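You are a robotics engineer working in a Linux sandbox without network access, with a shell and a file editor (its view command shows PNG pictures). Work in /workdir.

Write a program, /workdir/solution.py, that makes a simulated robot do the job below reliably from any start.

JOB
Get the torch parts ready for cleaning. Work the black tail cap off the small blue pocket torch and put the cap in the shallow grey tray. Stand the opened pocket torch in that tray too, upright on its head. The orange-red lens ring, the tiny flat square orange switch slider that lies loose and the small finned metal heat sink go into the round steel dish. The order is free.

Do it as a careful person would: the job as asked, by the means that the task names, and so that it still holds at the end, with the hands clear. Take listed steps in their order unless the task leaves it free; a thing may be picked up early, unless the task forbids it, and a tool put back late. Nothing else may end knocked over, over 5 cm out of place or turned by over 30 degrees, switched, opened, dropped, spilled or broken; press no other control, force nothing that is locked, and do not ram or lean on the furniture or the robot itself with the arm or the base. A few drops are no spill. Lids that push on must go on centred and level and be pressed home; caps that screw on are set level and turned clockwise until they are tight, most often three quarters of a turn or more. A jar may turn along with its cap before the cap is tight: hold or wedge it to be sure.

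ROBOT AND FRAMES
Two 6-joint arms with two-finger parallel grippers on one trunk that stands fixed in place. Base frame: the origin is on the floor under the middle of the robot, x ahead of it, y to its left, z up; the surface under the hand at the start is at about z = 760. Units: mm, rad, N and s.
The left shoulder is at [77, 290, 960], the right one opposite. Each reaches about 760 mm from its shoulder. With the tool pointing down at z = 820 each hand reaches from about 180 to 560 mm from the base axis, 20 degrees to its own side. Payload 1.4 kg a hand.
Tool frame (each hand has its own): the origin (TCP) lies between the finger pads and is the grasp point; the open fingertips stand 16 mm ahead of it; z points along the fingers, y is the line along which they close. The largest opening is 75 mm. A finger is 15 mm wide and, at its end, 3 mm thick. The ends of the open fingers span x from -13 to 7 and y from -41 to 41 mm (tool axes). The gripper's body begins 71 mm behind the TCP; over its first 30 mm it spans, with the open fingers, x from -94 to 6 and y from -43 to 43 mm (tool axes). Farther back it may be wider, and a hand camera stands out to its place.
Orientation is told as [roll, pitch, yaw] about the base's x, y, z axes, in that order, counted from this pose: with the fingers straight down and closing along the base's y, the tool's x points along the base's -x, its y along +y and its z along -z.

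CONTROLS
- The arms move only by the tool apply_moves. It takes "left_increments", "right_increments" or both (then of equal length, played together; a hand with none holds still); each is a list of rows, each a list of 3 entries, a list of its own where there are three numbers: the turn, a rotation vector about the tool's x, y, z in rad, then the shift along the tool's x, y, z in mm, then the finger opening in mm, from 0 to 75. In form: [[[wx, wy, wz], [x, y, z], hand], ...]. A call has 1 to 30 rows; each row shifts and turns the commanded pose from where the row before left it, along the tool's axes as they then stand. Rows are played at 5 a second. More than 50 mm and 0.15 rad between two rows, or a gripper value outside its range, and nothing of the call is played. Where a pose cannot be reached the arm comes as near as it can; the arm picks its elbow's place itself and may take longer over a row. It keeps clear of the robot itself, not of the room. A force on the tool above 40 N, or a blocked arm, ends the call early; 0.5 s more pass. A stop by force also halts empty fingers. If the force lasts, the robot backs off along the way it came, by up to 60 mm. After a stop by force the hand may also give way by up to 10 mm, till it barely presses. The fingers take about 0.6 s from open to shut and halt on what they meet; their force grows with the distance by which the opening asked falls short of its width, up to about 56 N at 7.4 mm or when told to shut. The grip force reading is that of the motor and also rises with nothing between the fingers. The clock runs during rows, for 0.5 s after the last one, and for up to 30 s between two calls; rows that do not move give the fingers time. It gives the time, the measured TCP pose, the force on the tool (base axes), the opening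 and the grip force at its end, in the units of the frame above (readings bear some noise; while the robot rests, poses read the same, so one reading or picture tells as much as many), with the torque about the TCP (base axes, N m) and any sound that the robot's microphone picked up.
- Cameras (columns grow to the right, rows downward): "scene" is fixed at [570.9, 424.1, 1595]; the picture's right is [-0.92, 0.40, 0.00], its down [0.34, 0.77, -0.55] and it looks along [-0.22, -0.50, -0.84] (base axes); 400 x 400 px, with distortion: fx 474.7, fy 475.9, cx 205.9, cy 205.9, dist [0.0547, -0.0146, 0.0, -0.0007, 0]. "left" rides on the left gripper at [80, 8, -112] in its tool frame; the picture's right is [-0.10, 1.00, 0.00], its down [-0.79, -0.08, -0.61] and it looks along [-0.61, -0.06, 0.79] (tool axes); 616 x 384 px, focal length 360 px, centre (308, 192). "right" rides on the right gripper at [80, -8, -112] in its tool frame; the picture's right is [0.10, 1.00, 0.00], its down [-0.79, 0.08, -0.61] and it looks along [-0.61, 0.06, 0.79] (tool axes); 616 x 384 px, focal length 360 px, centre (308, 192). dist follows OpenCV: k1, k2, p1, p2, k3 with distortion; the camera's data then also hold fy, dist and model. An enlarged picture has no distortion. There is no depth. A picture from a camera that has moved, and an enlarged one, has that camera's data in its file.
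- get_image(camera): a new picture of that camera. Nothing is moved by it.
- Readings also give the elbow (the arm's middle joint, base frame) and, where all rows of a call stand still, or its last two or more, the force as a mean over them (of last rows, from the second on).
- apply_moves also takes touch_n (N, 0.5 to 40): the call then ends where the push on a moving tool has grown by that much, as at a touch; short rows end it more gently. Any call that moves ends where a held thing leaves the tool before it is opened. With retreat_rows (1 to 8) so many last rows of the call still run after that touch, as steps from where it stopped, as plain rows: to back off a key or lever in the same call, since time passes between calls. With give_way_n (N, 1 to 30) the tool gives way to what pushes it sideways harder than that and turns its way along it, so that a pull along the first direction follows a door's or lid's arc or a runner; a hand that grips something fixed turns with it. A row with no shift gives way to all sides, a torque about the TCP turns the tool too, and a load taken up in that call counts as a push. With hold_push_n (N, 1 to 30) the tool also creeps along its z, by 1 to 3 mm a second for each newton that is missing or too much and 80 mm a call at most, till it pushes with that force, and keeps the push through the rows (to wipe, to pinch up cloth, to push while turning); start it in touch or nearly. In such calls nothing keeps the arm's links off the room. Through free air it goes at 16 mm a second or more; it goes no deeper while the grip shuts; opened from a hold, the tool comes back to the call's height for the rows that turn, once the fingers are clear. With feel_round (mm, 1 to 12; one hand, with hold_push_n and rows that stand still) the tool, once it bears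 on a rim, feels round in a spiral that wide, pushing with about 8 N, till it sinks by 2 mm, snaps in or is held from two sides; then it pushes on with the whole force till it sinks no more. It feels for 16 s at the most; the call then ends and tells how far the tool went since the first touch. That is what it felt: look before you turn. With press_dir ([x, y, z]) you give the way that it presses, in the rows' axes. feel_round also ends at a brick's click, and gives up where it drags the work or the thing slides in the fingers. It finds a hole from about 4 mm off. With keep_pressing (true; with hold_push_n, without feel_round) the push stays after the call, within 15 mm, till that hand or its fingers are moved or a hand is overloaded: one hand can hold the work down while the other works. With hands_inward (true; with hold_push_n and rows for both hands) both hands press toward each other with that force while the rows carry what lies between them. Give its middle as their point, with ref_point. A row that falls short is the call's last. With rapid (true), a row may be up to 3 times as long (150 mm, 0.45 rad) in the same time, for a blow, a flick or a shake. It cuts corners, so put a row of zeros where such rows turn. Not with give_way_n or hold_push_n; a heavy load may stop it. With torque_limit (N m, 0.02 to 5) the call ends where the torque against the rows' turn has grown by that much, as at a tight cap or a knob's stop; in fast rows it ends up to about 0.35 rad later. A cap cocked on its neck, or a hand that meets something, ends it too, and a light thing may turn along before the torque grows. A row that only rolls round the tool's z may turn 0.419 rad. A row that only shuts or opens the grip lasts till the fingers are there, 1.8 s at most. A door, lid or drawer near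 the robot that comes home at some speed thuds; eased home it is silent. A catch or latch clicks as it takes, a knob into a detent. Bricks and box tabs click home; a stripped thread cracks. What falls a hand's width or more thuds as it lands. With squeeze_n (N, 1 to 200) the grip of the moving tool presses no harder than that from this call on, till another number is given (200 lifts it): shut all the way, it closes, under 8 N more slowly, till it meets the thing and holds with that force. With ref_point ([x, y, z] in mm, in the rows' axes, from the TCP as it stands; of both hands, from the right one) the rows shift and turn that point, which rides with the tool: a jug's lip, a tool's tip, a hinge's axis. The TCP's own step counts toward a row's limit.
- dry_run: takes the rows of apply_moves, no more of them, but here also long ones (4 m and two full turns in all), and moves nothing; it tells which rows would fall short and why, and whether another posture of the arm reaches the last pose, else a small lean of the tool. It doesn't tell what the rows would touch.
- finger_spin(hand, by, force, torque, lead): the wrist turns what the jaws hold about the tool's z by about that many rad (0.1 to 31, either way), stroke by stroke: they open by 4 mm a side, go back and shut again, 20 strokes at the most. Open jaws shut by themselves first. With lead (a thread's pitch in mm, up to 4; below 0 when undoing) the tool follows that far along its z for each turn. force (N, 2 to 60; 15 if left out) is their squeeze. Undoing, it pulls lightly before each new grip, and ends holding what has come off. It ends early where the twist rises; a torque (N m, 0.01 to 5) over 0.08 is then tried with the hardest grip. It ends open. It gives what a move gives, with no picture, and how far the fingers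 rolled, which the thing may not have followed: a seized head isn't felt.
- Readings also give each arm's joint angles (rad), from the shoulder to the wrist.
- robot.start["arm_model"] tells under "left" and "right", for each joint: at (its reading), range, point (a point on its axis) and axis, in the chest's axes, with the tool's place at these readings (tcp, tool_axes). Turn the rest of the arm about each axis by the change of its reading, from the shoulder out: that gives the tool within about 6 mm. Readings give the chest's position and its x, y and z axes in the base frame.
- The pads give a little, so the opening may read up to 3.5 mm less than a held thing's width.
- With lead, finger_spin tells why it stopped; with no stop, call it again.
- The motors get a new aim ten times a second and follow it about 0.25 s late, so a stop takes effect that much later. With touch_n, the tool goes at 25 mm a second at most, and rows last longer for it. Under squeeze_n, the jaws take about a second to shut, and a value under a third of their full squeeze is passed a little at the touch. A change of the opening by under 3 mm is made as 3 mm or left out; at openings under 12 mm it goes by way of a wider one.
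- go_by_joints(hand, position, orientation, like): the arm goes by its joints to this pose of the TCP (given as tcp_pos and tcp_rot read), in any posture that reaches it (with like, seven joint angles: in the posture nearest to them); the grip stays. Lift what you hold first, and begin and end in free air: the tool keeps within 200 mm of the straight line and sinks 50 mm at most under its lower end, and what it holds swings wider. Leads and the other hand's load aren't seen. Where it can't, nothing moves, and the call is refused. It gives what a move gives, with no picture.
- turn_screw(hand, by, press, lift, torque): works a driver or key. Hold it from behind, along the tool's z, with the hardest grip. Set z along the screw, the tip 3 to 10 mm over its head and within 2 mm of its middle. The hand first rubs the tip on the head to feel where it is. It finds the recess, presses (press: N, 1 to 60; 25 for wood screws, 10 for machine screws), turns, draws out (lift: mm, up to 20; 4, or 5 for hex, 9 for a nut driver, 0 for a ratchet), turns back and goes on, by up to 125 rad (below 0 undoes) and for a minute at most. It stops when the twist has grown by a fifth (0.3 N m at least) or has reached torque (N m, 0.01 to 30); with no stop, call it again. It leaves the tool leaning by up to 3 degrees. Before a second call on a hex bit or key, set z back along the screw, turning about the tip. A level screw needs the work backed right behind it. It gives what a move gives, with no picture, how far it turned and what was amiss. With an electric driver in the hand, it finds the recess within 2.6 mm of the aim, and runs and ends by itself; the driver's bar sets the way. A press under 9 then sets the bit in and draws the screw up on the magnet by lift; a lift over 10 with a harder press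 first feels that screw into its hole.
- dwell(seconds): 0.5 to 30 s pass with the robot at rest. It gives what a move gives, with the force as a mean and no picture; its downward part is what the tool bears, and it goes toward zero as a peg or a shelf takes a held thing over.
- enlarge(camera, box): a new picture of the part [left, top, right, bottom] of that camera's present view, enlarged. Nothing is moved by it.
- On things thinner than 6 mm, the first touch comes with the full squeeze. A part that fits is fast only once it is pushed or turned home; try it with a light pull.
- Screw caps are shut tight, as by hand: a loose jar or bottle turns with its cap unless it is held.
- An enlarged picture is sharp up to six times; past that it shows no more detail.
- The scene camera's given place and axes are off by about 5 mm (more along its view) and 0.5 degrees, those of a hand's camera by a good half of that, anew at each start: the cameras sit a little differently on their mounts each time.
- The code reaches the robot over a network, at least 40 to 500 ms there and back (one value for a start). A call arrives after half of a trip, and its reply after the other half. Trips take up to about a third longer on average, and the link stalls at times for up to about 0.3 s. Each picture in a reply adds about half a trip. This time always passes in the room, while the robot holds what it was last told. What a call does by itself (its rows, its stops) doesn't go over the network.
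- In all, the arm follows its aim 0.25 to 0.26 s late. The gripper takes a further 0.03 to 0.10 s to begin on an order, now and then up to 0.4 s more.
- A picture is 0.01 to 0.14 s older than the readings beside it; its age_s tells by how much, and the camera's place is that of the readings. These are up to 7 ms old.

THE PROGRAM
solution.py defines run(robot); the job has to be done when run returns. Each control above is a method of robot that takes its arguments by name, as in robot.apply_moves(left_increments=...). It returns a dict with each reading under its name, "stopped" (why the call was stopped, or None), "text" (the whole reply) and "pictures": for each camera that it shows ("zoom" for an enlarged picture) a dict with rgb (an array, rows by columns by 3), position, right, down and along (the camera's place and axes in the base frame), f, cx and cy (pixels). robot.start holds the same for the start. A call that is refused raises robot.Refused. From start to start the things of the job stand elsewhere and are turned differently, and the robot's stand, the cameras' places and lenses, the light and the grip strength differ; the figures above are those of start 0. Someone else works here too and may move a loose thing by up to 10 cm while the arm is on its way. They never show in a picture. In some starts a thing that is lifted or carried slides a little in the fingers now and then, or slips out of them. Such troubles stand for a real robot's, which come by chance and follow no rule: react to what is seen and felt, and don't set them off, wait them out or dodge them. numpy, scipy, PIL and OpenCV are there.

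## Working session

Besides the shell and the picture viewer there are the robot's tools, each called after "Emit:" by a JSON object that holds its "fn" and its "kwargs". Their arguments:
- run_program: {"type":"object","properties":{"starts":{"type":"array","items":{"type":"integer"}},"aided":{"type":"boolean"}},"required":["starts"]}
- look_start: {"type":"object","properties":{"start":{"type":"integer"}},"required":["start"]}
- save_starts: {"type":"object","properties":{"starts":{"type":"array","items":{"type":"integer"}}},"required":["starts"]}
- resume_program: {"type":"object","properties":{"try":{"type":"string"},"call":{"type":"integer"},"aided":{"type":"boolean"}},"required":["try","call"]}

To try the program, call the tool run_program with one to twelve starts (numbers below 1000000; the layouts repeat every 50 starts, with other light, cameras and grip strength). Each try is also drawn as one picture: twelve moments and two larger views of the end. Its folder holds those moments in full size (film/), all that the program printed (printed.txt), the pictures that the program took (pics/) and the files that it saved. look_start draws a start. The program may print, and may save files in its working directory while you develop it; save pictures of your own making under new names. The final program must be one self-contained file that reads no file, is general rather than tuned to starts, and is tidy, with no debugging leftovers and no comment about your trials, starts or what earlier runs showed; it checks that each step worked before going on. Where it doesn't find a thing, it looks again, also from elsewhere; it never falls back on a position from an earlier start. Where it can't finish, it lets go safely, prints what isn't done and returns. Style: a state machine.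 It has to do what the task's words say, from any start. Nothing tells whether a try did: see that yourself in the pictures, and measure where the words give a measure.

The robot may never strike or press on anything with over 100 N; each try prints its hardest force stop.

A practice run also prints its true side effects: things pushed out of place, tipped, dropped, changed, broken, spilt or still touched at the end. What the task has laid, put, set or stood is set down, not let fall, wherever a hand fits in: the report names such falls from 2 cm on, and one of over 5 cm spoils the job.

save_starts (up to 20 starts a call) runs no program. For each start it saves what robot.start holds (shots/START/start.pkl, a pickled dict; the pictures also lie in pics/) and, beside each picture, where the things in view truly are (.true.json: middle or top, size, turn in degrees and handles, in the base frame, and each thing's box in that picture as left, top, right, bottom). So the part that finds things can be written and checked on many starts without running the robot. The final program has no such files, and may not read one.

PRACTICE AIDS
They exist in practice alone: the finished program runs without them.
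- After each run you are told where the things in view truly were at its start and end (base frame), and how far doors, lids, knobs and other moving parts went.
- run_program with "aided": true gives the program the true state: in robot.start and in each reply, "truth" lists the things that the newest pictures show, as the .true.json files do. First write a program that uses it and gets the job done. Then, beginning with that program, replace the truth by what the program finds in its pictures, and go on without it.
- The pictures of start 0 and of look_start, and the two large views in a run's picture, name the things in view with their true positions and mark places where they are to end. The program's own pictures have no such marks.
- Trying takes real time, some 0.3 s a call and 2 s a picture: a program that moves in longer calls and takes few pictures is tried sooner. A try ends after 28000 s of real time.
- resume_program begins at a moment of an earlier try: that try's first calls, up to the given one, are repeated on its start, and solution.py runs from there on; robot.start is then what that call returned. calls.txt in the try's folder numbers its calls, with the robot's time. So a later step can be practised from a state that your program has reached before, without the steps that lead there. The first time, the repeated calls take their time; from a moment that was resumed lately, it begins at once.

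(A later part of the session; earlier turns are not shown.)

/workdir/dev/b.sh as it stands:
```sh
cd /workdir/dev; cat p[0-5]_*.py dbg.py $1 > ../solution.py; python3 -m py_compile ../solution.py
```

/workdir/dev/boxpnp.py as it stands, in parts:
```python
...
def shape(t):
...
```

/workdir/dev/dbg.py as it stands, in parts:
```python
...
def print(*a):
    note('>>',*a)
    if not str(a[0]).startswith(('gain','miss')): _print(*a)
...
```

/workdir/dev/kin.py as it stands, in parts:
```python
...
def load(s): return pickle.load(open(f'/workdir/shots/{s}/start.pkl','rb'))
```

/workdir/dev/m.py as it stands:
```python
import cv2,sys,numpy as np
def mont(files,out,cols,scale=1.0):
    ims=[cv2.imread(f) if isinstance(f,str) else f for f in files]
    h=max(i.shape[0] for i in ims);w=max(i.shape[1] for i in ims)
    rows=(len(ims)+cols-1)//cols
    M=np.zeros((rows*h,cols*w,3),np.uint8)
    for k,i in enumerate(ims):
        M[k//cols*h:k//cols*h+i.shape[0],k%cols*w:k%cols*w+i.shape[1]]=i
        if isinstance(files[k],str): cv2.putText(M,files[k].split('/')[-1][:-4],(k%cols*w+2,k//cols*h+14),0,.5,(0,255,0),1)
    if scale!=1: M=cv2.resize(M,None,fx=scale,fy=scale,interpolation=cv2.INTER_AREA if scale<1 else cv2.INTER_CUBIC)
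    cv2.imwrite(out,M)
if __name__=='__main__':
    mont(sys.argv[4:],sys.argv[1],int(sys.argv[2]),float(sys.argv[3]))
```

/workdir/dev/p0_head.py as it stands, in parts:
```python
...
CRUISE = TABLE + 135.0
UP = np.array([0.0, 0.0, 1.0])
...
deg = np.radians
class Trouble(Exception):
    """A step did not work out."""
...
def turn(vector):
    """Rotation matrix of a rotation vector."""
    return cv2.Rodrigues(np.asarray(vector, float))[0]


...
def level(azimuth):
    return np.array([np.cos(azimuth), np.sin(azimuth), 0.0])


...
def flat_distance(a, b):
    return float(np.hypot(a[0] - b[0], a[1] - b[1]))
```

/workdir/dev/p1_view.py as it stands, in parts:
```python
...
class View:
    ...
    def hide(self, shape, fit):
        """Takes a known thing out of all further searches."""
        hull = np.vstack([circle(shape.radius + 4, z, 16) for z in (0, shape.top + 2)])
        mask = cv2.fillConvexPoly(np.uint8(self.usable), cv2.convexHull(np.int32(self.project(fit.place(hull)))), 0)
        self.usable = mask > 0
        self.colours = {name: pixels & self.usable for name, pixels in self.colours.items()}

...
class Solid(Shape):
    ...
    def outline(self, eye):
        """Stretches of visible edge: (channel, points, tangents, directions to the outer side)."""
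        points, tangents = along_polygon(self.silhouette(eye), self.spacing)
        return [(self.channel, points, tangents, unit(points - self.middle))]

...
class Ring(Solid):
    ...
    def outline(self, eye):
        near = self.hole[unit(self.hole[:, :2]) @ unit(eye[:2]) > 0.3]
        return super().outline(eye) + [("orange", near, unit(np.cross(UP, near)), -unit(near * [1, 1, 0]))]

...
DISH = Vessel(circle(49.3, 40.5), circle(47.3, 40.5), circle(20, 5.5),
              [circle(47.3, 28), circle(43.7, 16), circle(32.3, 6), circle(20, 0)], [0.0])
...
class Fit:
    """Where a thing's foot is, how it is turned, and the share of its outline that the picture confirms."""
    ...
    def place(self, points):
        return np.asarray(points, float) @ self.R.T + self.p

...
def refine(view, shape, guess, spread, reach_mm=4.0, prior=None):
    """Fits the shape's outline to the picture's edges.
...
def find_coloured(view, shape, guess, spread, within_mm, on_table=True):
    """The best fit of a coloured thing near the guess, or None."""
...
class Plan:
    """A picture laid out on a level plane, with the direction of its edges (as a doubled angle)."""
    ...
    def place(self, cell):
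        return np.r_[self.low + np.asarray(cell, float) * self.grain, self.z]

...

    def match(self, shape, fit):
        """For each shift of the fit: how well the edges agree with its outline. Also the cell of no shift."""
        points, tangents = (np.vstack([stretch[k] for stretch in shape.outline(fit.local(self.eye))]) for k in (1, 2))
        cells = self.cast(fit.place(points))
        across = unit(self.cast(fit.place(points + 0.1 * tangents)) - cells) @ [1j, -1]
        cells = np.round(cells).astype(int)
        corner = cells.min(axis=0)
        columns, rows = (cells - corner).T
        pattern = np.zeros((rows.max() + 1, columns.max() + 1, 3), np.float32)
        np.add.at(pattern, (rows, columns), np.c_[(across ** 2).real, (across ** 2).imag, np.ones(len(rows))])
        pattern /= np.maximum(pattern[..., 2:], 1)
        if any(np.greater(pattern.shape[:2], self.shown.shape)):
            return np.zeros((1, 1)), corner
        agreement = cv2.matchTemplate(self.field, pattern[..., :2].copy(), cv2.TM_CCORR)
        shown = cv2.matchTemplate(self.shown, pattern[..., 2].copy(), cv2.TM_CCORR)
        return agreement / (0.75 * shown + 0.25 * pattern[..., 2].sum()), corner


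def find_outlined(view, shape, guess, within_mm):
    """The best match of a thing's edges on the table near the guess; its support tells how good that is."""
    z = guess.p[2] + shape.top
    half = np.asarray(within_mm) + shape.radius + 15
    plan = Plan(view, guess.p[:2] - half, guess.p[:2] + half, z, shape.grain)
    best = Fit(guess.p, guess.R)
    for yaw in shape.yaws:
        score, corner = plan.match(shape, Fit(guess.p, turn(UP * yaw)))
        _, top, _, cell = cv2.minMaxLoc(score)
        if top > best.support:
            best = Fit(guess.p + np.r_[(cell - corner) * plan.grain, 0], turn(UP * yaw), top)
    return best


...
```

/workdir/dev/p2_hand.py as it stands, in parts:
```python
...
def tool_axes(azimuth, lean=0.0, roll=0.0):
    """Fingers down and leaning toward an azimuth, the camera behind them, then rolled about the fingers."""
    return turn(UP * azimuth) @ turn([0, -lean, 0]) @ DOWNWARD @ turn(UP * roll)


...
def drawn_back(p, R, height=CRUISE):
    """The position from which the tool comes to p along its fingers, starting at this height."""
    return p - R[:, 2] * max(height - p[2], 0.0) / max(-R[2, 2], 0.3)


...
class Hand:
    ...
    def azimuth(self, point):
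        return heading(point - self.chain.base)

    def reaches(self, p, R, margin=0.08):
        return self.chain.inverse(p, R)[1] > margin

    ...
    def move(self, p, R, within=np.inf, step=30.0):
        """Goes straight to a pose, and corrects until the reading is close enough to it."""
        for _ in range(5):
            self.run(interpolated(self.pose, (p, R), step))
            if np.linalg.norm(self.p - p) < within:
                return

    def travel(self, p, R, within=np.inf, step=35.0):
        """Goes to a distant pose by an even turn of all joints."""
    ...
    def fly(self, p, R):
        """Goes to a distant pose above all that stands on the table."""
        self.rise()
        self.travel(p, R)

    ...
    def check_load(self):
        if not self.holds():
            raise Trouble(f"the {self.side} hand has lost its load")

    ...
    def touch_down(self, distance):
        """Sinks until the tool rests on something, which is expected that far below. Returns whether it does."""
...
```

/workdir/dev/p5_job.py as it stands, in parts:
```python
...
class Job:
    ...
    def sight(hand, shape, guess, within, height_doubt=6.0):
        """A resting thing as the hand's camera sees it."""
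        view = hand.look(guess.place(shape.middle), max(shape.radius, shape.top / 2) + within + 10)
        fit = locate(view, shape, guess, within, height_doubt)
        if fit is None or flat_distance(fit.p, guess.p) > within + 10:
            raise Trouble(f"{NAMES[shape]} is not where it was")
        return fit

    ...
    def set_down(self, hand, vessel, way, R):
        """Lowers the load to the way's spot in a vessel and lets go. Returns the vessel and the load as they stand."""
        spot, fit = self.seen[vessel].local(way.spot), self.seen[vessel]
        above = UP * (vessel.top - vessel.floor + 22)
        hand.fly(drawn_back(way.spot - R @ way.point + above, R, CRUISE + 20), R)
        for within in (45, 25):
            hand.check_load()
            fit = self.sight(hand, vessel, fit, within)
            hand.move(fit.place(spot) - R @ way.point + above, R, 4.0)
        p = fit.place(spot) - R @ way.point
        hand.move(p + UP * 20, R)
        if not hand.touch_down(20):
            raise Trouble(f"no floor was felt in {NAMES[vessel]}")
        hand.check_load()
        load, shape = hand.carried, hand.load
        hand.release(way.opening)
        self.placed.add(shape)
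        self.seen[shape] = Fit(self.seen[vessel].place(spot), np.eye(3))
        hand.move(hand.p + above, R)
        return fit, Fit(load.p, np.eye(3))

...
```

```bash
cd /workdir; ls runs | tail -3; grep -v '^[0-9]*     [lr] ' runs/012_start0/trace.txt | cut -c1-170 | head -70; ls runs/012_start0/dbg/*tray.jpg
```

```text
010_start9
011_start3
012_start0
0 == prepare
2 == survey
14  see tray (array([ 454.6, -211.6,  760. ]), 'd', array([ -50.4, -171.6,    0. ]), array([0., 0.]), 14, 0.74)
14  see dish (array([527.8, 179.6, 760. ]), 'd', array([ 22.8, 219.6,   0. ]), array([0., 0.]), 0, 0.87)
14  see ring (array([389.1,  46.2, 760. ]), 'd', array([-115.9,   86.2,   -0. ]), array([0., 0.]), -1, 0.79)
14  see torch (array([546.1, -32. , 759.9]), 'd', array([41.1,  8. , -0.1]), array([-0. ,  0.2]), 0, 0.88)
15  see sink (array([468.3,  99.6, 760. ]), 'd', array([3.3, 0.6, 0. ]), array([0., 0.]), 72, 0.73)
16  see slider (array([ 725.9, -128.1,  760. ]), 'd', array([0.9, 0.9, 0. ]), array([-0., -0.]), 69, 0.46)
17  see slider (array([478.1,  33.8, 759.9]), 'd', array([ 0.1, -0.2, -0.1]), array([ 0., -0.]), -12, 0.7)
17 == take_torch
17  way [546.1 -32.  759.9] az 29 0 lean 30 op 75.0 gap 55
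19  see torch (array([547.5, -26.8, 758.1]), 'd', array([ 1.4,  5.2, -1.8]), array([ 2.8, -0.6]), 0, 0.93)
22  see torch (array([549. , -30.4, 759.8]), 'd', array([ 1.5, -3.6,  1.7]), array([ 1.7, -1.3]), 0, 0.88)
26  see torch (array([550.3, -30.3, 760.9]), 'd', array([1.2, 0.1, 1.1]), array([ 1.1, -1.7]), 0, 0.81)
28 == hand_over
30  see torch (array([462.4, -29.8, 855.3]), 'd', array([0.8, 0.3, 4. ]), array([-19.4, -31.8]), 24, 0.94)
32  see torch (array([456.5, -34.8, 849.4]), 'd', array([-5.8, -5. , -5.9]), array([-14.5, -31.2]), 26, 0.63)
34  see torch (array([457.6, -31.2, 849.5]), 'd', array([1.1, 3.6, 0.1]), array([-14.2, -31.9]), 26, 0.61)
39  see torch (array([458.6, -29.6, 849.6]), 'd', array([1. , 1.6, 0.1]), array([-14. , -32.3]), 26, 0.58)
42 == unscrew
44  see torch (array([463.4, -29. , 854. ]), 'd', array([ 1.8,  1. , -1. ]), array([-19.5, -32.2]), 24, 0.71)
47  see torch (array([461.9, -26.9, 853. ]), 'd', array([-1.5,  2.1, -1. ]), array([-18.9, -32.6]), 24, 0.71)
53  see torch (array([462.7, -28.6, 853.2]), 'd', array([ 0.8, -1.6,  0.2]), array([-19.3, -32.5]), 24, 0.81)
56  see torch (array([463.7, -29.7, 853.2]), 'd', array([ 1. , -1.1, -0. ]), array([-19.5, -32.5]), 23, 0.8)
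59 >> gain 2.2 23.9
63  see torch (array([459.6, -35.8, 854.7]), 'd', array([-4.1, -6.1,  1.5]), array([-19.8, -31.6]), 24, 0.83)
66  see torch (array([460. , -35. , 854.3]), 'd', array([ 0.4,  0.8, -0.4]), array([-19.8, -31.7]), 24, 0.81)
69 >> gain 2.2 23.8
73  see torch (array([458.4, -36.3, 854.2]), 'd', array([-1.5, -1.2, -0.1]), array([-19.6, -31.9]), 24, 0.81)
79  see torch (array([458. , -34.9, 853.9]), 'd', array([-0.4,  1.4, -0.3]), array([-19.1, -32.1]), 24, 0.79)
82 >> gain 21.6 23.8
84  see torch (array([456.6, -30.2, 850. ]), 'd', array([-1.4,  4.7, -3.9]), array([-18.1, -32.1]), 24, 0.91)
84 == put_cap
84  way [ 410.9 -222.5  764. ] az 12 0 lean 10 op 45 gap 33
87  see tray (array([ 459.4, -211.6,  760. ]), 'd', array([4.8, 0. , 0. ]), array([0., 0.]), 14, 0.6)
89  see tray (array([ 454.6, -215.2,  760. ]), 'd', array([-4.8, -3.6,  0. ]), array([0., 0.]), 14, 0.61)
97  see cap (array([ 415.5, -227.7,  761.2]), 'd', array([-0.4, -0.5, -3.4]), array([ 2.3, -1. ]), 0, 0.94)
97 == take_barrel
97  way [ 498.3 -200.7  764. ] az 13 0 lean 30 op 60 gap 39
101  see torch (array([456.9, -26.4, 864.8]), 'd', array([2.2, 1.9, 6.3]), array([-24.5, -30.9]), 21, 0.92)
104  see torch (array([455.9, -26.2, 863.1]), 'd', array([-1.1,  0.2, -1.7]), array([-24. , -30.8]), 22, 0.91)
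109  see torch (array([457. , -28.1, 863.1]), 'd', array([ 1.1, -1.9,  0. ]), array([-23.9, -30.9]), 22, 0.88)
112  see torch (array([458. , -29.5, 863.4]), 'd', array([ 1. , -1.4,  0.3]), array([-24.2, -30.7]), 21, 0.89)
116 == stand_torch
117  see torch (array([457. , -29.3, 862.3]), 'd', array([-1.1,  0.9, -0.2]), array([-23.7, -30.6]), 21, 0.95)
117  way [ 498.3 -200.7  764. ] az 13 0 lean 30 op 60 gap 39
119  see tray None
119 >> stand_torch: the tray is not where it was
119 == recover
120 == survey
131  see tray (array([ 454.6, -211.6,  760. ]), 'd', array([ -50.4, -171.6,    0. ]), array([0., 0.]), 14, 0.74)
131  see dish (array([529. , 179.6, 760. ]), 'd', array([ 24. , 219.6,   0. ]), array([0., 0.]), 0, 0.86)
131  see ring (array([389. ,  46.1, 760. ]), 'd', array([-116. ,   86.1,   -0. ]), array([0., 0.]), -1, 0.79)
132  see sink (array([468.3,  99.6, 760. ]), 'd', array([3.3, 0.6, 0. ]), array([0., 0.]), 72, 0.74)
133  see cap (array([ 412.3, -227.1,  759.7]), 'd', array([ 0.3, -1.1, -0.3]), array([ 0., -0.]), 21, 0.79)
134  see slider (array([ 725.9, -128.1,  760. ]), 'd', array([0.9, 0.9, 0. ]), array([-0.,  0.]), 69, 0.45)
135  see slider (array([477.8,  32.6, 759.9]), 'd', array([-0.2, -1.4, -0.1]), array([ 0., -0.]), 168, 0.69)
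135 == stand_torch
136  see torch (array([ 224.7, -367.4,  914.2]), 'd', array([-1.2,  0.3,  0.2]), array([ 26.8, -11.8]), -56, 0.98)
136  way [ 498.3 -200.7  764. ] az 13 0 lean 30 op 60 gap 39
138  see tray None
138 >> stand_torch: the tray is not where it was
138 == recover
139 == survey
150  see tray (array([ 454.6, -211.6,  760. ]), 'd', array([ -50.4, -171.6,    0. ]), array([0., 0.]), 14, 0.75)
150  see dish (array([529. , 179.6, 760. ]), 'd', array([ 24. , 219.6,   0. ]), array([0., 0.]), 0, 0.86)
150  see ring (array([389. ,  46.1, 760. ]), 'd', array([-116. ,   86.1,   -0. ]), array([0., 0.]), -3, 0.8)
151  see sink (array([468.3,  99.6, 760. ]), 'd', array([3.3, 0.6, 0. ]), array([0., 0.]), 72, 0.74)
152  see cap (array([ 412.3, -227.1,  759.7]), 'd', array([ 0.3, -1.1, -0.3]), array([ 0., -0.]), -15, 0.78)
153  see slider (array([ 726., -128.,  760.]), 'd', array([1., 1., 0.]), array([-0.,  0.]), 69, 0.45)
runs/012_start0/dbg/014_tray.jpg
runs/012_start0/dbg/087_tray.jpg
runs/012_start0/dbg/089_tray.jpg
runs/012_start0/dbg/119_tray.jpg
runs/012_start0/dbg/131_tray.jpg
runs/012_start0/dbg/138_tray.jpg
runs/012_start0/dbg/150_tray.jpg
runs/012_start0/dbg/157_tray.jpg
runs/012_start0/dbg/169_tray.jpg
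runs/012_start0/dbg/176_tray.jpg
runs/012_start0/dbg/188_tray.jpg
runs/012_start0/dbg/195_tray.jpg
runs/012_start0/dbg/207_tray.jpg
runs/012_start0/dbg/214_tray.jpg
```

```bash
cd /workdir; D=runs/012_start0/dbg; python3 dev/m.py dev/a.png 3 .75 $D/087_tray.jpg $D/089_tray.jpg $D/119_tray.jpg $D/097_cap.jpg $D/112_torch.jpg $D/039_torch.jpg; grep '^[0-9]*     [lr] ' runs/012_start0/trace.txt | sed -n '28,50p;62,72p' | cut -c1-120
```

```text
52     r 1 [429.2 -79.9 923.3] F [2.8, 0.8, -1.4] op 58.0 0.0 76.6  
54     r 1 [429.6 -80.6 923. ] F [4.0, 0.6, -0.1] op 58.0 0.0 78.7  
55     r 1 [430.  -81.5 923.8] F [1.8, 1.0, -1.6] op 58.0 0.1 79.9  
57     r 2 [429.7 -82.7 923.7] F [2.4, 0.8, 0.6] op 23.9 43.8 83.0  
58     r 19 [428.1 -84.3 920.7] F [7.0, 2.9, -0.4] op 23.9 44.4 87.8  
59     r 1 [419.5 -93.5 929.2] F [6.0, 6.5, -4.6] op 23.9 44.0 89.0  
60     r 1 [424.7 -87.1 926.1] F [-5.8, -4.6, 0.5] op 23.9 43.9 90.1  
61     r 2 [425.1 -87.4 926. ] F [0.1, -0.8, 1.3] op 57.8 0.1 92.1  
62     r 19 [436.1 -80.2 926.5] F [3.2, 1.5, 1.6] op 57.8 0.2 96.8  
64     r 1 [427.8 -86.6 923.2] F [4.7, 1.1, 0.3] op 57.8 0.1 98.8  
65     r 1 [426.3 -87.6 927.5] F [2.1, 1.2, -1.1] op 57.8 0.0 100.0  
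67     r 2 [425.  -88.3 927.1] F [3.7, 0.6, 0.7] op 23.8 43.2 103.1  
68     r 19 [424.5 -86.7 923.6] F [0.6, 0.4, -0.2] op 23.8 43.3 108.0  
69     r 1 [416.5 -95.6 931.9] F [8.6, 6.6, -4.5] op 23.8 43.3 109.1  
70     r 1 [421.7 -90.5 928.6] F [-4.9, -3.6, 0.2] op 23.8 43.4 110.2  
71     r 2 [422.6 -90.4 927.7] F [-2.6, -2.2, -1.6] op 57.7 0.2 112.0  
72     r 19 [431.4 -85.4 928.7] F [4.6, 3.1, 0.4] op 57.7 0.0 116.9  
74     r 1 [427.8 -87.9 926.9] F [2.6, 1.7, 0.2] op 57.7 0.1 118.8  
75     r 1 [423.4 -89.1 922.3] F [2.9, 0.8, 0.3] op 57.7 0.0 120.0  
76     r 1 [423.  -89.  923.9] F [0.6, 0.5, -1.3] op 57.7 0.0 121.1  
77     r 1 [424.3 -88.8 924.6] F [2.5, 0.5, -0.7] op 57.7 0.0 122.3  
78     r 1 [423.8 -87.8 925.4] F [2.3, 0.4, -2.6] op 57.7 0.0 123.5  
80     r 2 [424.2 -89.2 926.6] F [-0.4, 1.4, -0.1] op 23.8 44.2 126.7  
95     r 2 [ 411.  -227.9  783.5] F [-0.3, -1.2, -0.2] op 44.9 0.0 154.8  
96     r 2 [ 405.4 -228.9  809.4] F [0.7, 0.3, -1.7] op 44.9 0.0 156.2  
98     r 3 [ 394.6 -231.7  897.7] F [-0.4, 0.7, -2.3] op 44.9 0.1 158.4  
99     l 4 [452.1 -29.5 863.5] F [-2.6, 2.6, 0.0] op 33.8 55.5 160.2  
100     r 14 [ 400.6 -124.7  935.7] F [5.2, 1.5, -0.7] op 64.9 0.1 164.0  
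102     r 2 [408.  -93.5 927.7] F [0.1, -1.3, 2.3] op 64.9 0.0 166.2  
103     r 1 [407.8 -91.2 920.5] F [0.5, -1.6, 1.8] op 64.9 0.1 167.4  
105     r 1 [418.8 -68.9 908.8] F [-4.2, -2.3, 2.2] op 64.9 0.1 169.4  
106     r 1 [426.3 -66.7 914.1] F [-2.5, -1.4, 0.8] op 64.9 0.1 170.5  
107     r 1 [426.  -67.1 913.6] F [-1.4, -1.1, -2.5] op 64.9 0.0 171.9  
108     r 1 [424.8 -67.5 912.3] F [1.0, -0.1, 1.0] op 64.9 0.0 173.1  
```

View /workdir/dev/a.png

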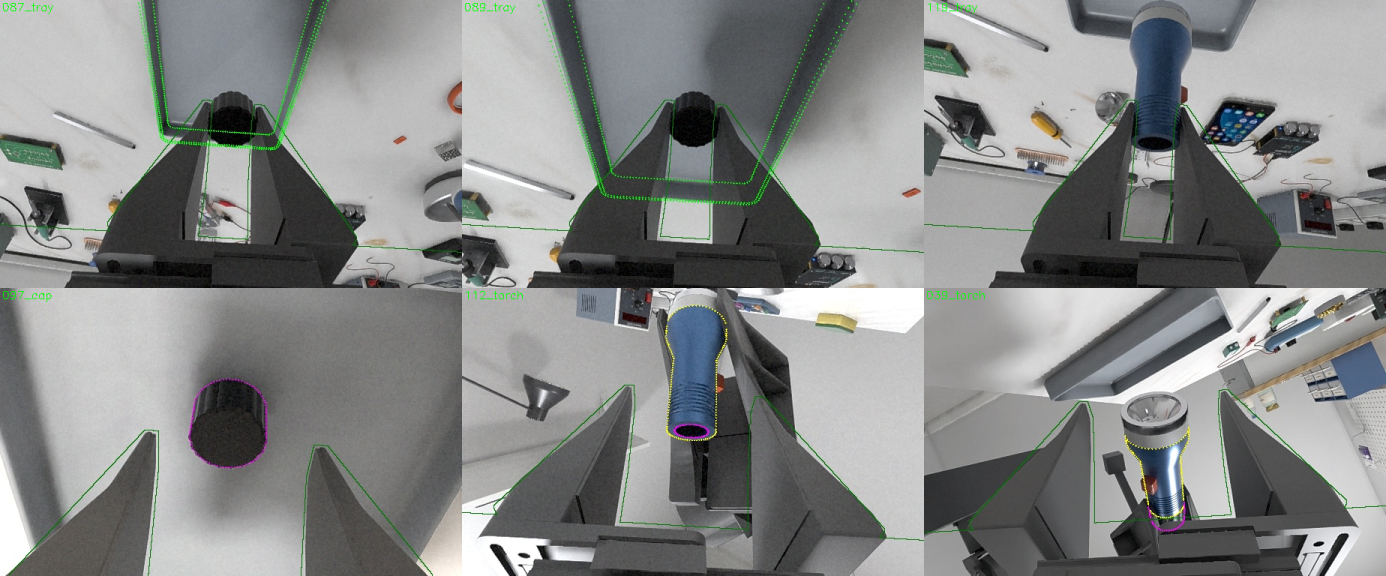

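```bash
cd /workdir/dev; python3 - <<'EOF'
s=open('p1_view.py').read()
s=s.replace('''    def match(self, shape, fit):
        """For each shift of the fit: how well the edges agree with its outline. Also the cell of no shift."""''','''    def match(self, shape, fit, unseen_cost):
        """For each shift of the fit: how well the edges agree with its outline. Also the cell of no shift."""''')
s=s.replace("agreement / (0.75 * shown + 0.25 * pattern[..., 2].sum()), corner","agreement / (shown + unseen_cost * (pattern[..., 2].sum() - shown)), corner")
a=s.index("def find_outlined");s=s[:a]+'''def find_outlined(view, shape, guess, within_mm, yaws, unseen_cost):
    """The best match of a thing's edges on the table near the guess; its support tells how good that is."""
    half = within_mm + shape.radius + 25
    plan = Plan(view, guess.p[:2] - half, guess.p[:2] + half, guess.p[2] + shape.top, shape.grain)
    best = Fit(guess.p, guess.R)
    for yaw in yaws:
        score, corner = plan.match(shape, Fit(guess.p, turn(UP * yaw)), unseen_cost)
        near = np.ix_(*(np.abs(np.arange(count) - zero) * plan.grain <= reach
                        for count, zero, reach in zip(score.shape, corner[::-1], np.broadcast_to(within_mm, 2)[::-1])))
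        allowed = np.zeros(score.shape, np.uint8)
        allowed[near] = 1
        _, top, _, cell = cv2.minMaxLoc(score, allowed)
        if top > best.support:
            best = Fit(guess.p + np.r_[(cell - corner) * plan.grain, 0], turn(UP * yaw), top)
    return best


def locate(view, shape, guess, within_mm, height_doubt, known=False):
    """A thing that stands on a level surface near the guess, or None.

    Of a known thing the yaw is about right already, and a small part in view is enough.
    """
    guess = Fit(guess.p, turn(UP * guess.yaw))
    spread = [30, 30, height_doubt, 0.008 * height_doubt, 0.008 * height_doubt, 0.5]
    if shape.channel != "any":
        return find_coloured(view, shape, guess, spread, np.linalg.norm(within_mm))
    if known:
        yaws = [guess.yaw] if len(shape.yaws) == 1 else guess.yaw + np.arange(-5, 6) * shape.yaws[1]
        fit = find_outlined(view, shape, guess, within_mm, yaws, 0.1)
    else:
        fit = find_outlined(view, shape, guess, within_mm, shape.yaws, 0.4)
        if flat_distance(fit.p, guess.p) > 30:
            fit = find_outlined(view, shape, fit, 45, shape.yaws, 0.4)
    if fit.support < 0.45:
        return None
    if known and shape is DISH:
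        finer = refine(view, shape, refine(view, shape, fit, spread, 4.0), spread, 1.5, fit)
        return Fit(finer.p, fit.R, fit.support)
    return fit
'''
open('p1_view.py','w').write(s)

s=open('p5_job.py').read()
s=s.replace('''        fit = locate(view, shape, guess, within, height_doubt)
''','''        if hand.load:
            view.hide(hand.load, hand.carried)
        fit = locate(view, shape, guess, within, height_doubt, known=True)
''').replace("> within + 10:\n            raise","> 1.5 * within:\n            raise")
a=s.index("        hand.fly(drawn_back(way.spot - R @ way.point + above");b=s.index("        p = fit.place(spot) - R @ way.point\n")
s=s[:a]+'''        hand.fly(*viewing_pose(hand, fit.p, way.azimuth))
        hand.check_load()
        fit = self.sight(hand, vessel, fit, 45)
        hand.travel(fit.place(spot) - R @ way.point + above, R, 6.0)
        closer = self.sight(hand, vessel, fit, 20)
        if vessel is DISH:
            fit = closer
'''+s[b:]
s=s.replace("hand.move(p + UP * 20, R)\n        if not hand.touch_down(20)","hand.move(p + UP * 22, R, 4.0)\n        if not hand.touch_down(22)")
s=s.replace("        load, shape = hand.carried, hand.load\n","        load, shape = hand.carried, hand.load\n        print('miss down', load.p - fit.place(spot), np.degrees(load.axis))\n")
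open('p5_job.py','w').write(s)
s=open('p4_plan.py').read()
s+='''def viewing_pose(hand, place, azimuth):
    """A pose, as upright as the arm allows, from which the camera sees a place on the table past the fingers."""
    for lean in deg(np.arange(5, 51, 5)):
        R = tool_axes(azimuth, lean)
        p = drawn_back(place - R @ [-55, 0, 0], R, CRUISE + 20)
        if hand.reaches(p + 15 * level(hand.azimuth(p)), R):
            return p, R
    raise Trouble(f"out of the {hand.side} arm's reach")


'''
open('p4_plan.py','w').write(s)
EOF
sh b.sh; cat > tr.sh <<'EOF'
# usage: tr.sh run start [from to]
grep -v '^[0-9]*     [lr] ' /workdir/runs/$(printf %03d $1)_start$2/trace.txt | awk -v a=${3:-0} -v b=${4:-99999} '$1>=a&&$1<=b' | sed 's/array//g; s/[][(),'"'"']//g; s/  */ /g' | cut -c1-150
EOF
```

```text
(no output)
```

Emit:
{"fn": "run_program", "kwargs": {"starts": [0], "aided": true}}

```text
start 0: the program ran to its end; ended at 420 s after 272 calls; force stops 0; side effects: none; picture: runs/013_start0/film.png
truly, at the start (base frame, mm): pocket torch middle [549.0, -33.0, 798.0], turned 179.0 degrees; parts tray top [455.0, -217.0, 764.0], turned -167.0 degrees; lens ring middle [390.0, 46.0, 765.0], turned 26.0 degrees; steel dish middle [531.0, 181.0, 781.0], turned 92.0 degrees; switch cap middle [480.0, 33.0, 761.0], turned 169.0 degrees; used heat sink middle [470.0, 100.0, 766.0], turned 70.0 degrees; parts tray middle [455.0, -217.0, 772.0], turned -167.0 degrees; torch tail cap middle [549.0, -33.0, 844.0], turned 179.0 degrees; pocket torch switch middle [549.0, -18.0, 802.0], slid to -0.0 (shut 0.0, open 6.0); treble knob middle [649.0, 102.0, 771.0], turned to 50.0 degrees (shut -135.0, open 135.0); bass knob middle [654.0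, 83.0, 771.0], turned to -0.0 degrees (shut -135.0, open 135.0); volume knob middle [658.0, 64.0, 771.0], turned to 70.0 degrees (shut 0.0, open 270.0); stylus middle [620.0, -351.0, 764.0], turned 75.0 degrees
truly, at the end (base frame, mm): pocket torch middle [497.0, -206.0, 802.0], turned 161.0 degrees; parts tray top [455.0, -217.0, 764.0], turned -167.0 degrees; lens ring middle [534.0, 175.0, 788.0], turned 34.0 degrees; steel dish middle [532.0, 180.0, 781.0], turned 93.0 degrees; switch cap middle [540.0, 182.0, 768.0], turned 162.0 degrees; used heat sink middle [532.0, 172.0, 775.0], turned 161.0 degrees; torch tail cap middle [407.0, -226.0, 772.0], turned 162.0 degrees; parts tray middle [455.0, -217.0, 772.0], turned -167.0 degrees; stylus middle [620.0, -351.0, 764.0], turned 75.0 degrees; block battery middle [605.0, -529.0, 768.0], turned 82.0 degrees
truly, parts that move: pocket torch switch slides from 0 (shut) to 6 (open) mm: -0 at the start, -0 to -0 on the way, -0 at the end; treble knob turns from -135 (shut) to 135 (open) degrees: 50 at the start, 50 to 50 on the way, 50 at the end; bass knob turns from -135 (shut) to 135 (open) degrees: -0 at the start, -0 to -0 on the way, -0 at the end; volume knob turns from 0 (shut) to 270 (open) degrees: 70 at the start, 70 to 70 on the way, 70 at the end; red clip jaw turns from 0 (shut) to 14 (open) degrees: -0 at the start, -0 to -0 on the way, -0 at the end; cell tester sliding contact slides from 0 (shut) to 12 (open) mm: 0 at the start, 0 to 0 on the way, 0 at the end
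done [('the tail cap', np.True_, True), ('the opened pocket torch', np.True_, True), ('the switch slider', True, False), ('the heat sink', True, False), ('the lens ring', True, False)]
```

```bash
cd /workdir; cp solution.py dev/first_ok.py; sh dev/tr.sh 13 0 84 | grep -v 'd [-0-9.]* [-0-9.]* -*0\. -*0\. -*0\.' ; grep push runs/013_start0/trace.txt -B1 | cut -c1-100 | head -40
```

```text
85 see cap 408.2 -223.1 761.2 d -3.2 1.4 -3.2 2.7 -1.4 -1 0.94
85 == take_barrel
85 way 498.3 -200.7 764. az 13 0 lean 30 op 60 gap 39
89 see torch 454.4 -25.7 862.3 d 2.6 1.9 7.5 -24.4 -30.7 21 0.87
92 see torch 453.6 -25.2 860.8 d -0.9 0.4 -1.5 -24. -30.5 21 0.9
96 see torch 454.5 -26.4 861.1 d 0.9 -1.2 0.3 -24. -30.5 21 0.9
100 == stand_torch
101 see torch 452.6 -26.2 859.5 d -1.7 0.7 -0.2 -23.3 -30.4 21 0.96
101 way 498.3 -200.7 764. az 13 0 lean 30 op 60 gap 38
108 >> miss down 4.8 0.6 -0.9 -0.8 -0.3 57.3
111 see torch 499.2 -203.4 763.3 d -0.6 0.7 0.2 0.6 -1.7 0 0.79
111 == survey
123 see torch 494.3 -204.9 759.9 d -10.7 -164.9 -0.1 -0. 0.1 0 0.89
125 see cap 405.6 -223.6 759.7 d -0.4 -1.6 -0.3 0. -0. 5 0.77
127 see slider 477.9 32.6 759.9 d -0.1 -0.4 -0.1 -0. -0. 169 0.69
127 == take_part
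127 way 477.9 32.6 759.9 az -11 21 lean 15 op 34 gap 23
129 see slider 485. 31.3 747.7 d 7.1 -1.3 -12.1 6.8 -2.5 173 1.0
131 see slider 483.6 33.9 756.8 d -1.4 2.7 9. 2.7 0.6 174 1.0
137 see slider 483.3 32.3 757.1 d 3.1 -2.3 -3.2 0.5 0.2 -6 1.0
137 >> miss -1.6 -1.3 -0. 0.24964782608719815 -0.5350173552099022
139 == put_part
139 way 536.5 177.4 766.5 az -14 0 lean 25 op 17.2 gap 13
142 see dish 528.7 184.7 758. d 0.9 5.1 -2. 0. 0. 0 0.74
145 see dish 530.8 177.8 758.4 d 2.1 -6.9 0.4 0. 0. 0 0.77
148 >> miss down 3.2 2.5 -1.7 -9.6 2.8 56.4
152 == survey
164 see torch 494.3 -204.9 759.9 d -10.7 -164.9 -0.1 -0. 0.1 0 0.91
166 see cap 405.6 -223.6 759.7 d -0.4 -1.6 -0.3 0. -0. 2 0.78
168 see slider 534. 178.4 759.9 d -0. -0.6 -0.1 -0. -0. 168 0.59
168 == take_part
168 way 468.6 99.9 760. az -108 -82 lean 15 op 45 gap 23
177 >> miss 2.9 2.3 -0. 0.15098467245206848 -0.18004752229483445
179 == put_part
179 way 524.2 180.8 766.5 az -14 0 lean 20 op 28.4 gap 10
182 see dish 530.3 187.3 758.6 d 1.3 7.7 -1.4 0. 0. 0 0.72
189 >> miss down 0.9 -1.8 2.9 -5. 1.2 57.1
193 == survey
205 see torch 494.3 -204.9 759.9 d -10.7 -164.9 -0.1 -0. 0.1 0 0.92
206 see sink None
207 see sink None
208 see sink None
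209 see sink None
210 see sink None
211 see sink None
212 see cap 405.6 -223.7 759.7 d -0.4 -1.7 -0.3 0. -0. -3 0.78
215 see slider None
218 see slider None
218 == take_part
218 way 389. 46.1 760. az -31 6 lean 15 op 75 gap 74
220 see ring 386.6 46.5 758.4 d -2.4 0.4 -1.5 -1. 2.3 -8 0.79
222 see ring 387.2 47.3 760.3 d 0.6 0.8 1.9 0.5 2. -10 0.71
228 see ring 387.2 47.1 760.2 d 0.3 -0.4 -0.6 0.6 0.6 -21 0.64
228 >> miss -2.9 2.4 -0. 0.748973645151068 -0.04450539600742758
234 see ring 388.1 47.3 759.7 d 1.2 -0.1 -0.9 0.4 0.7 -16 0.69
234 >> miss 1.5 0.2 -0. 0.5431955867499028 -0.04450539600745303
236 == put_part
236 way 529. 178.4 766.5 az -15 0 lean 15 op 58.7 gap 3
239 see dish 531. 184.4 756.3 d 2. 6. -3.7 0. 0. 0 0.66
241 see dish 531.7 180.6 759.4 d 0.6 -3.9 3.1 0. 0. 0 0.74
243 >> miss down 4.3 -0.4 15.4 0.2 0.6 57.3
247 == survey
259 see ring None
259 see torch 494.3 -204.9 759.9 d -10.7 -164.9 -0.1 -0. 0.1 0 0.91
260 see sink None
261 see sink None
262 see sink None
263 see sink None
264 see sink None
265 see sink None
266 see cap 405.6 -223.6 759.7 d -0.4 -1.6 -0.3 0. -0. 7 0.77
269 see slider None
270 see slider None
271 see slider None
272 see slider None
272 >> done the tail cap np.True_ True the opened pocket torch np.True_ True the switch slider True False the heat sink True False the lens ring True 
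80     r 1 [ 406.9 -225.4  806.7] F [0.4, -0.7, 1.6] op 24.0 44.6 132.4  
81     r 11 [ 407.1 -225.6  782.9] F [-0.3, 0.1, 5.8] op 24.0 45.2 135.6 push 
82     r 3 [ 407.1 -225.5  782.9] F [-0.6, -1.1, 6.4] op 24.0 44.6 137.2 push 
--
106     r 1 [ 491.  -206.4  855.5] F [0.7, 0.3, 2.0] op 22.8 55.8 179.1  
107     r 11 [ 494.4 -205.5  833.5] F [-1.9, 0.1, 3.1] op 22.8 56.1 182.3 push 
108     r 3 [ 495.3 -205.2  833.5] F [-1.6, -0.9, 5.3] op 22.8 56.2 183.8 push 
--
135     l 1 [481.   33.9 783.6] F [1.1, -1.3, 0.4] op 34.6 0.2 220.7  
136     l 7 [481.3  34.  777. ] F [-3.6, 2.4, 4.4] op 34.6 0.0 223.1 push 
--
146     l 2 [535.4 181.3 807.4] F [-0.6, 1.1, 1.4] op 8.2 18.3 238.6  
147     l 11 [536.9 181.  782.7] F [0.2, -0.9, 4.7] op 8.2 18.1 241.8 push 
148     l 3 [537.6 181.  782.4] F [-1.1, 0.2, 5.1] op 8.2 18.9 243.3 push 
--
174     l 2 [462.7 105.2 786.3] F [0.7, 0.7, 1.4] op 44.5 0.1 283.1  
175     l 7 [463.1 105.  777. ] F [-1.3, 0.8, 4.8] op 44.5 0.5 285.4 push 
176     l 3 [463.  104.9 776.9] F [-1.6, 1.5, 6.3] op 44.5 0.1 287.0 push 
--
187     l 1 [523.9 177.1 801. ] F [-8.5, 3.4, 0.2] op 19.4 27.4 305.2  
188     l 11 [525.7 176.8 784.6] F [-1.8, 1.1, 4.7] op 19.4 26.6 308.5 push 
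189     l 3 [525.7 176.8 784.5] F [-1.5, 0.0, 5.2] op 19.4 27.3 310.0 push 
--
225     l 1 [385.1  48.2 786.8] F [-5.2, 4.1, 1.1] op 75.0 0.1 355.9  
226     l 7 [387.1  46.8 777.7] F [-1.2, 0.6, 4.9] op 74.9 0.2 358.3 push 
227     l 3 [387.   46.6 777.5] F [-3.0, 2.1, 6.2] op 74.9 0.2 359.9 push 
--
231     l 1 [381.2  51.  787.2] F [3.8, -1.9, -1.6] op 75.0 0.0 364.1  
232     l 7 [383.5  49.  777.5] F [-1.5, 0.9, 3.1] op 74.9 0.1 366.5 push 
233     l 3 [383.5  49.  777.3] F [-0.2, 0.2, 5.6] op 74.9 0.1 368.1 push 
--
242     l 2 [528.6 181.1 805.8] F [0.6, -0.7, 2.0] op 49.0 16.4 381.7  
243     l 11 [531.1 180.4 798.9] F [1.0, -0.3, 3.9] op 49.0 16.4 384.8 push 
```

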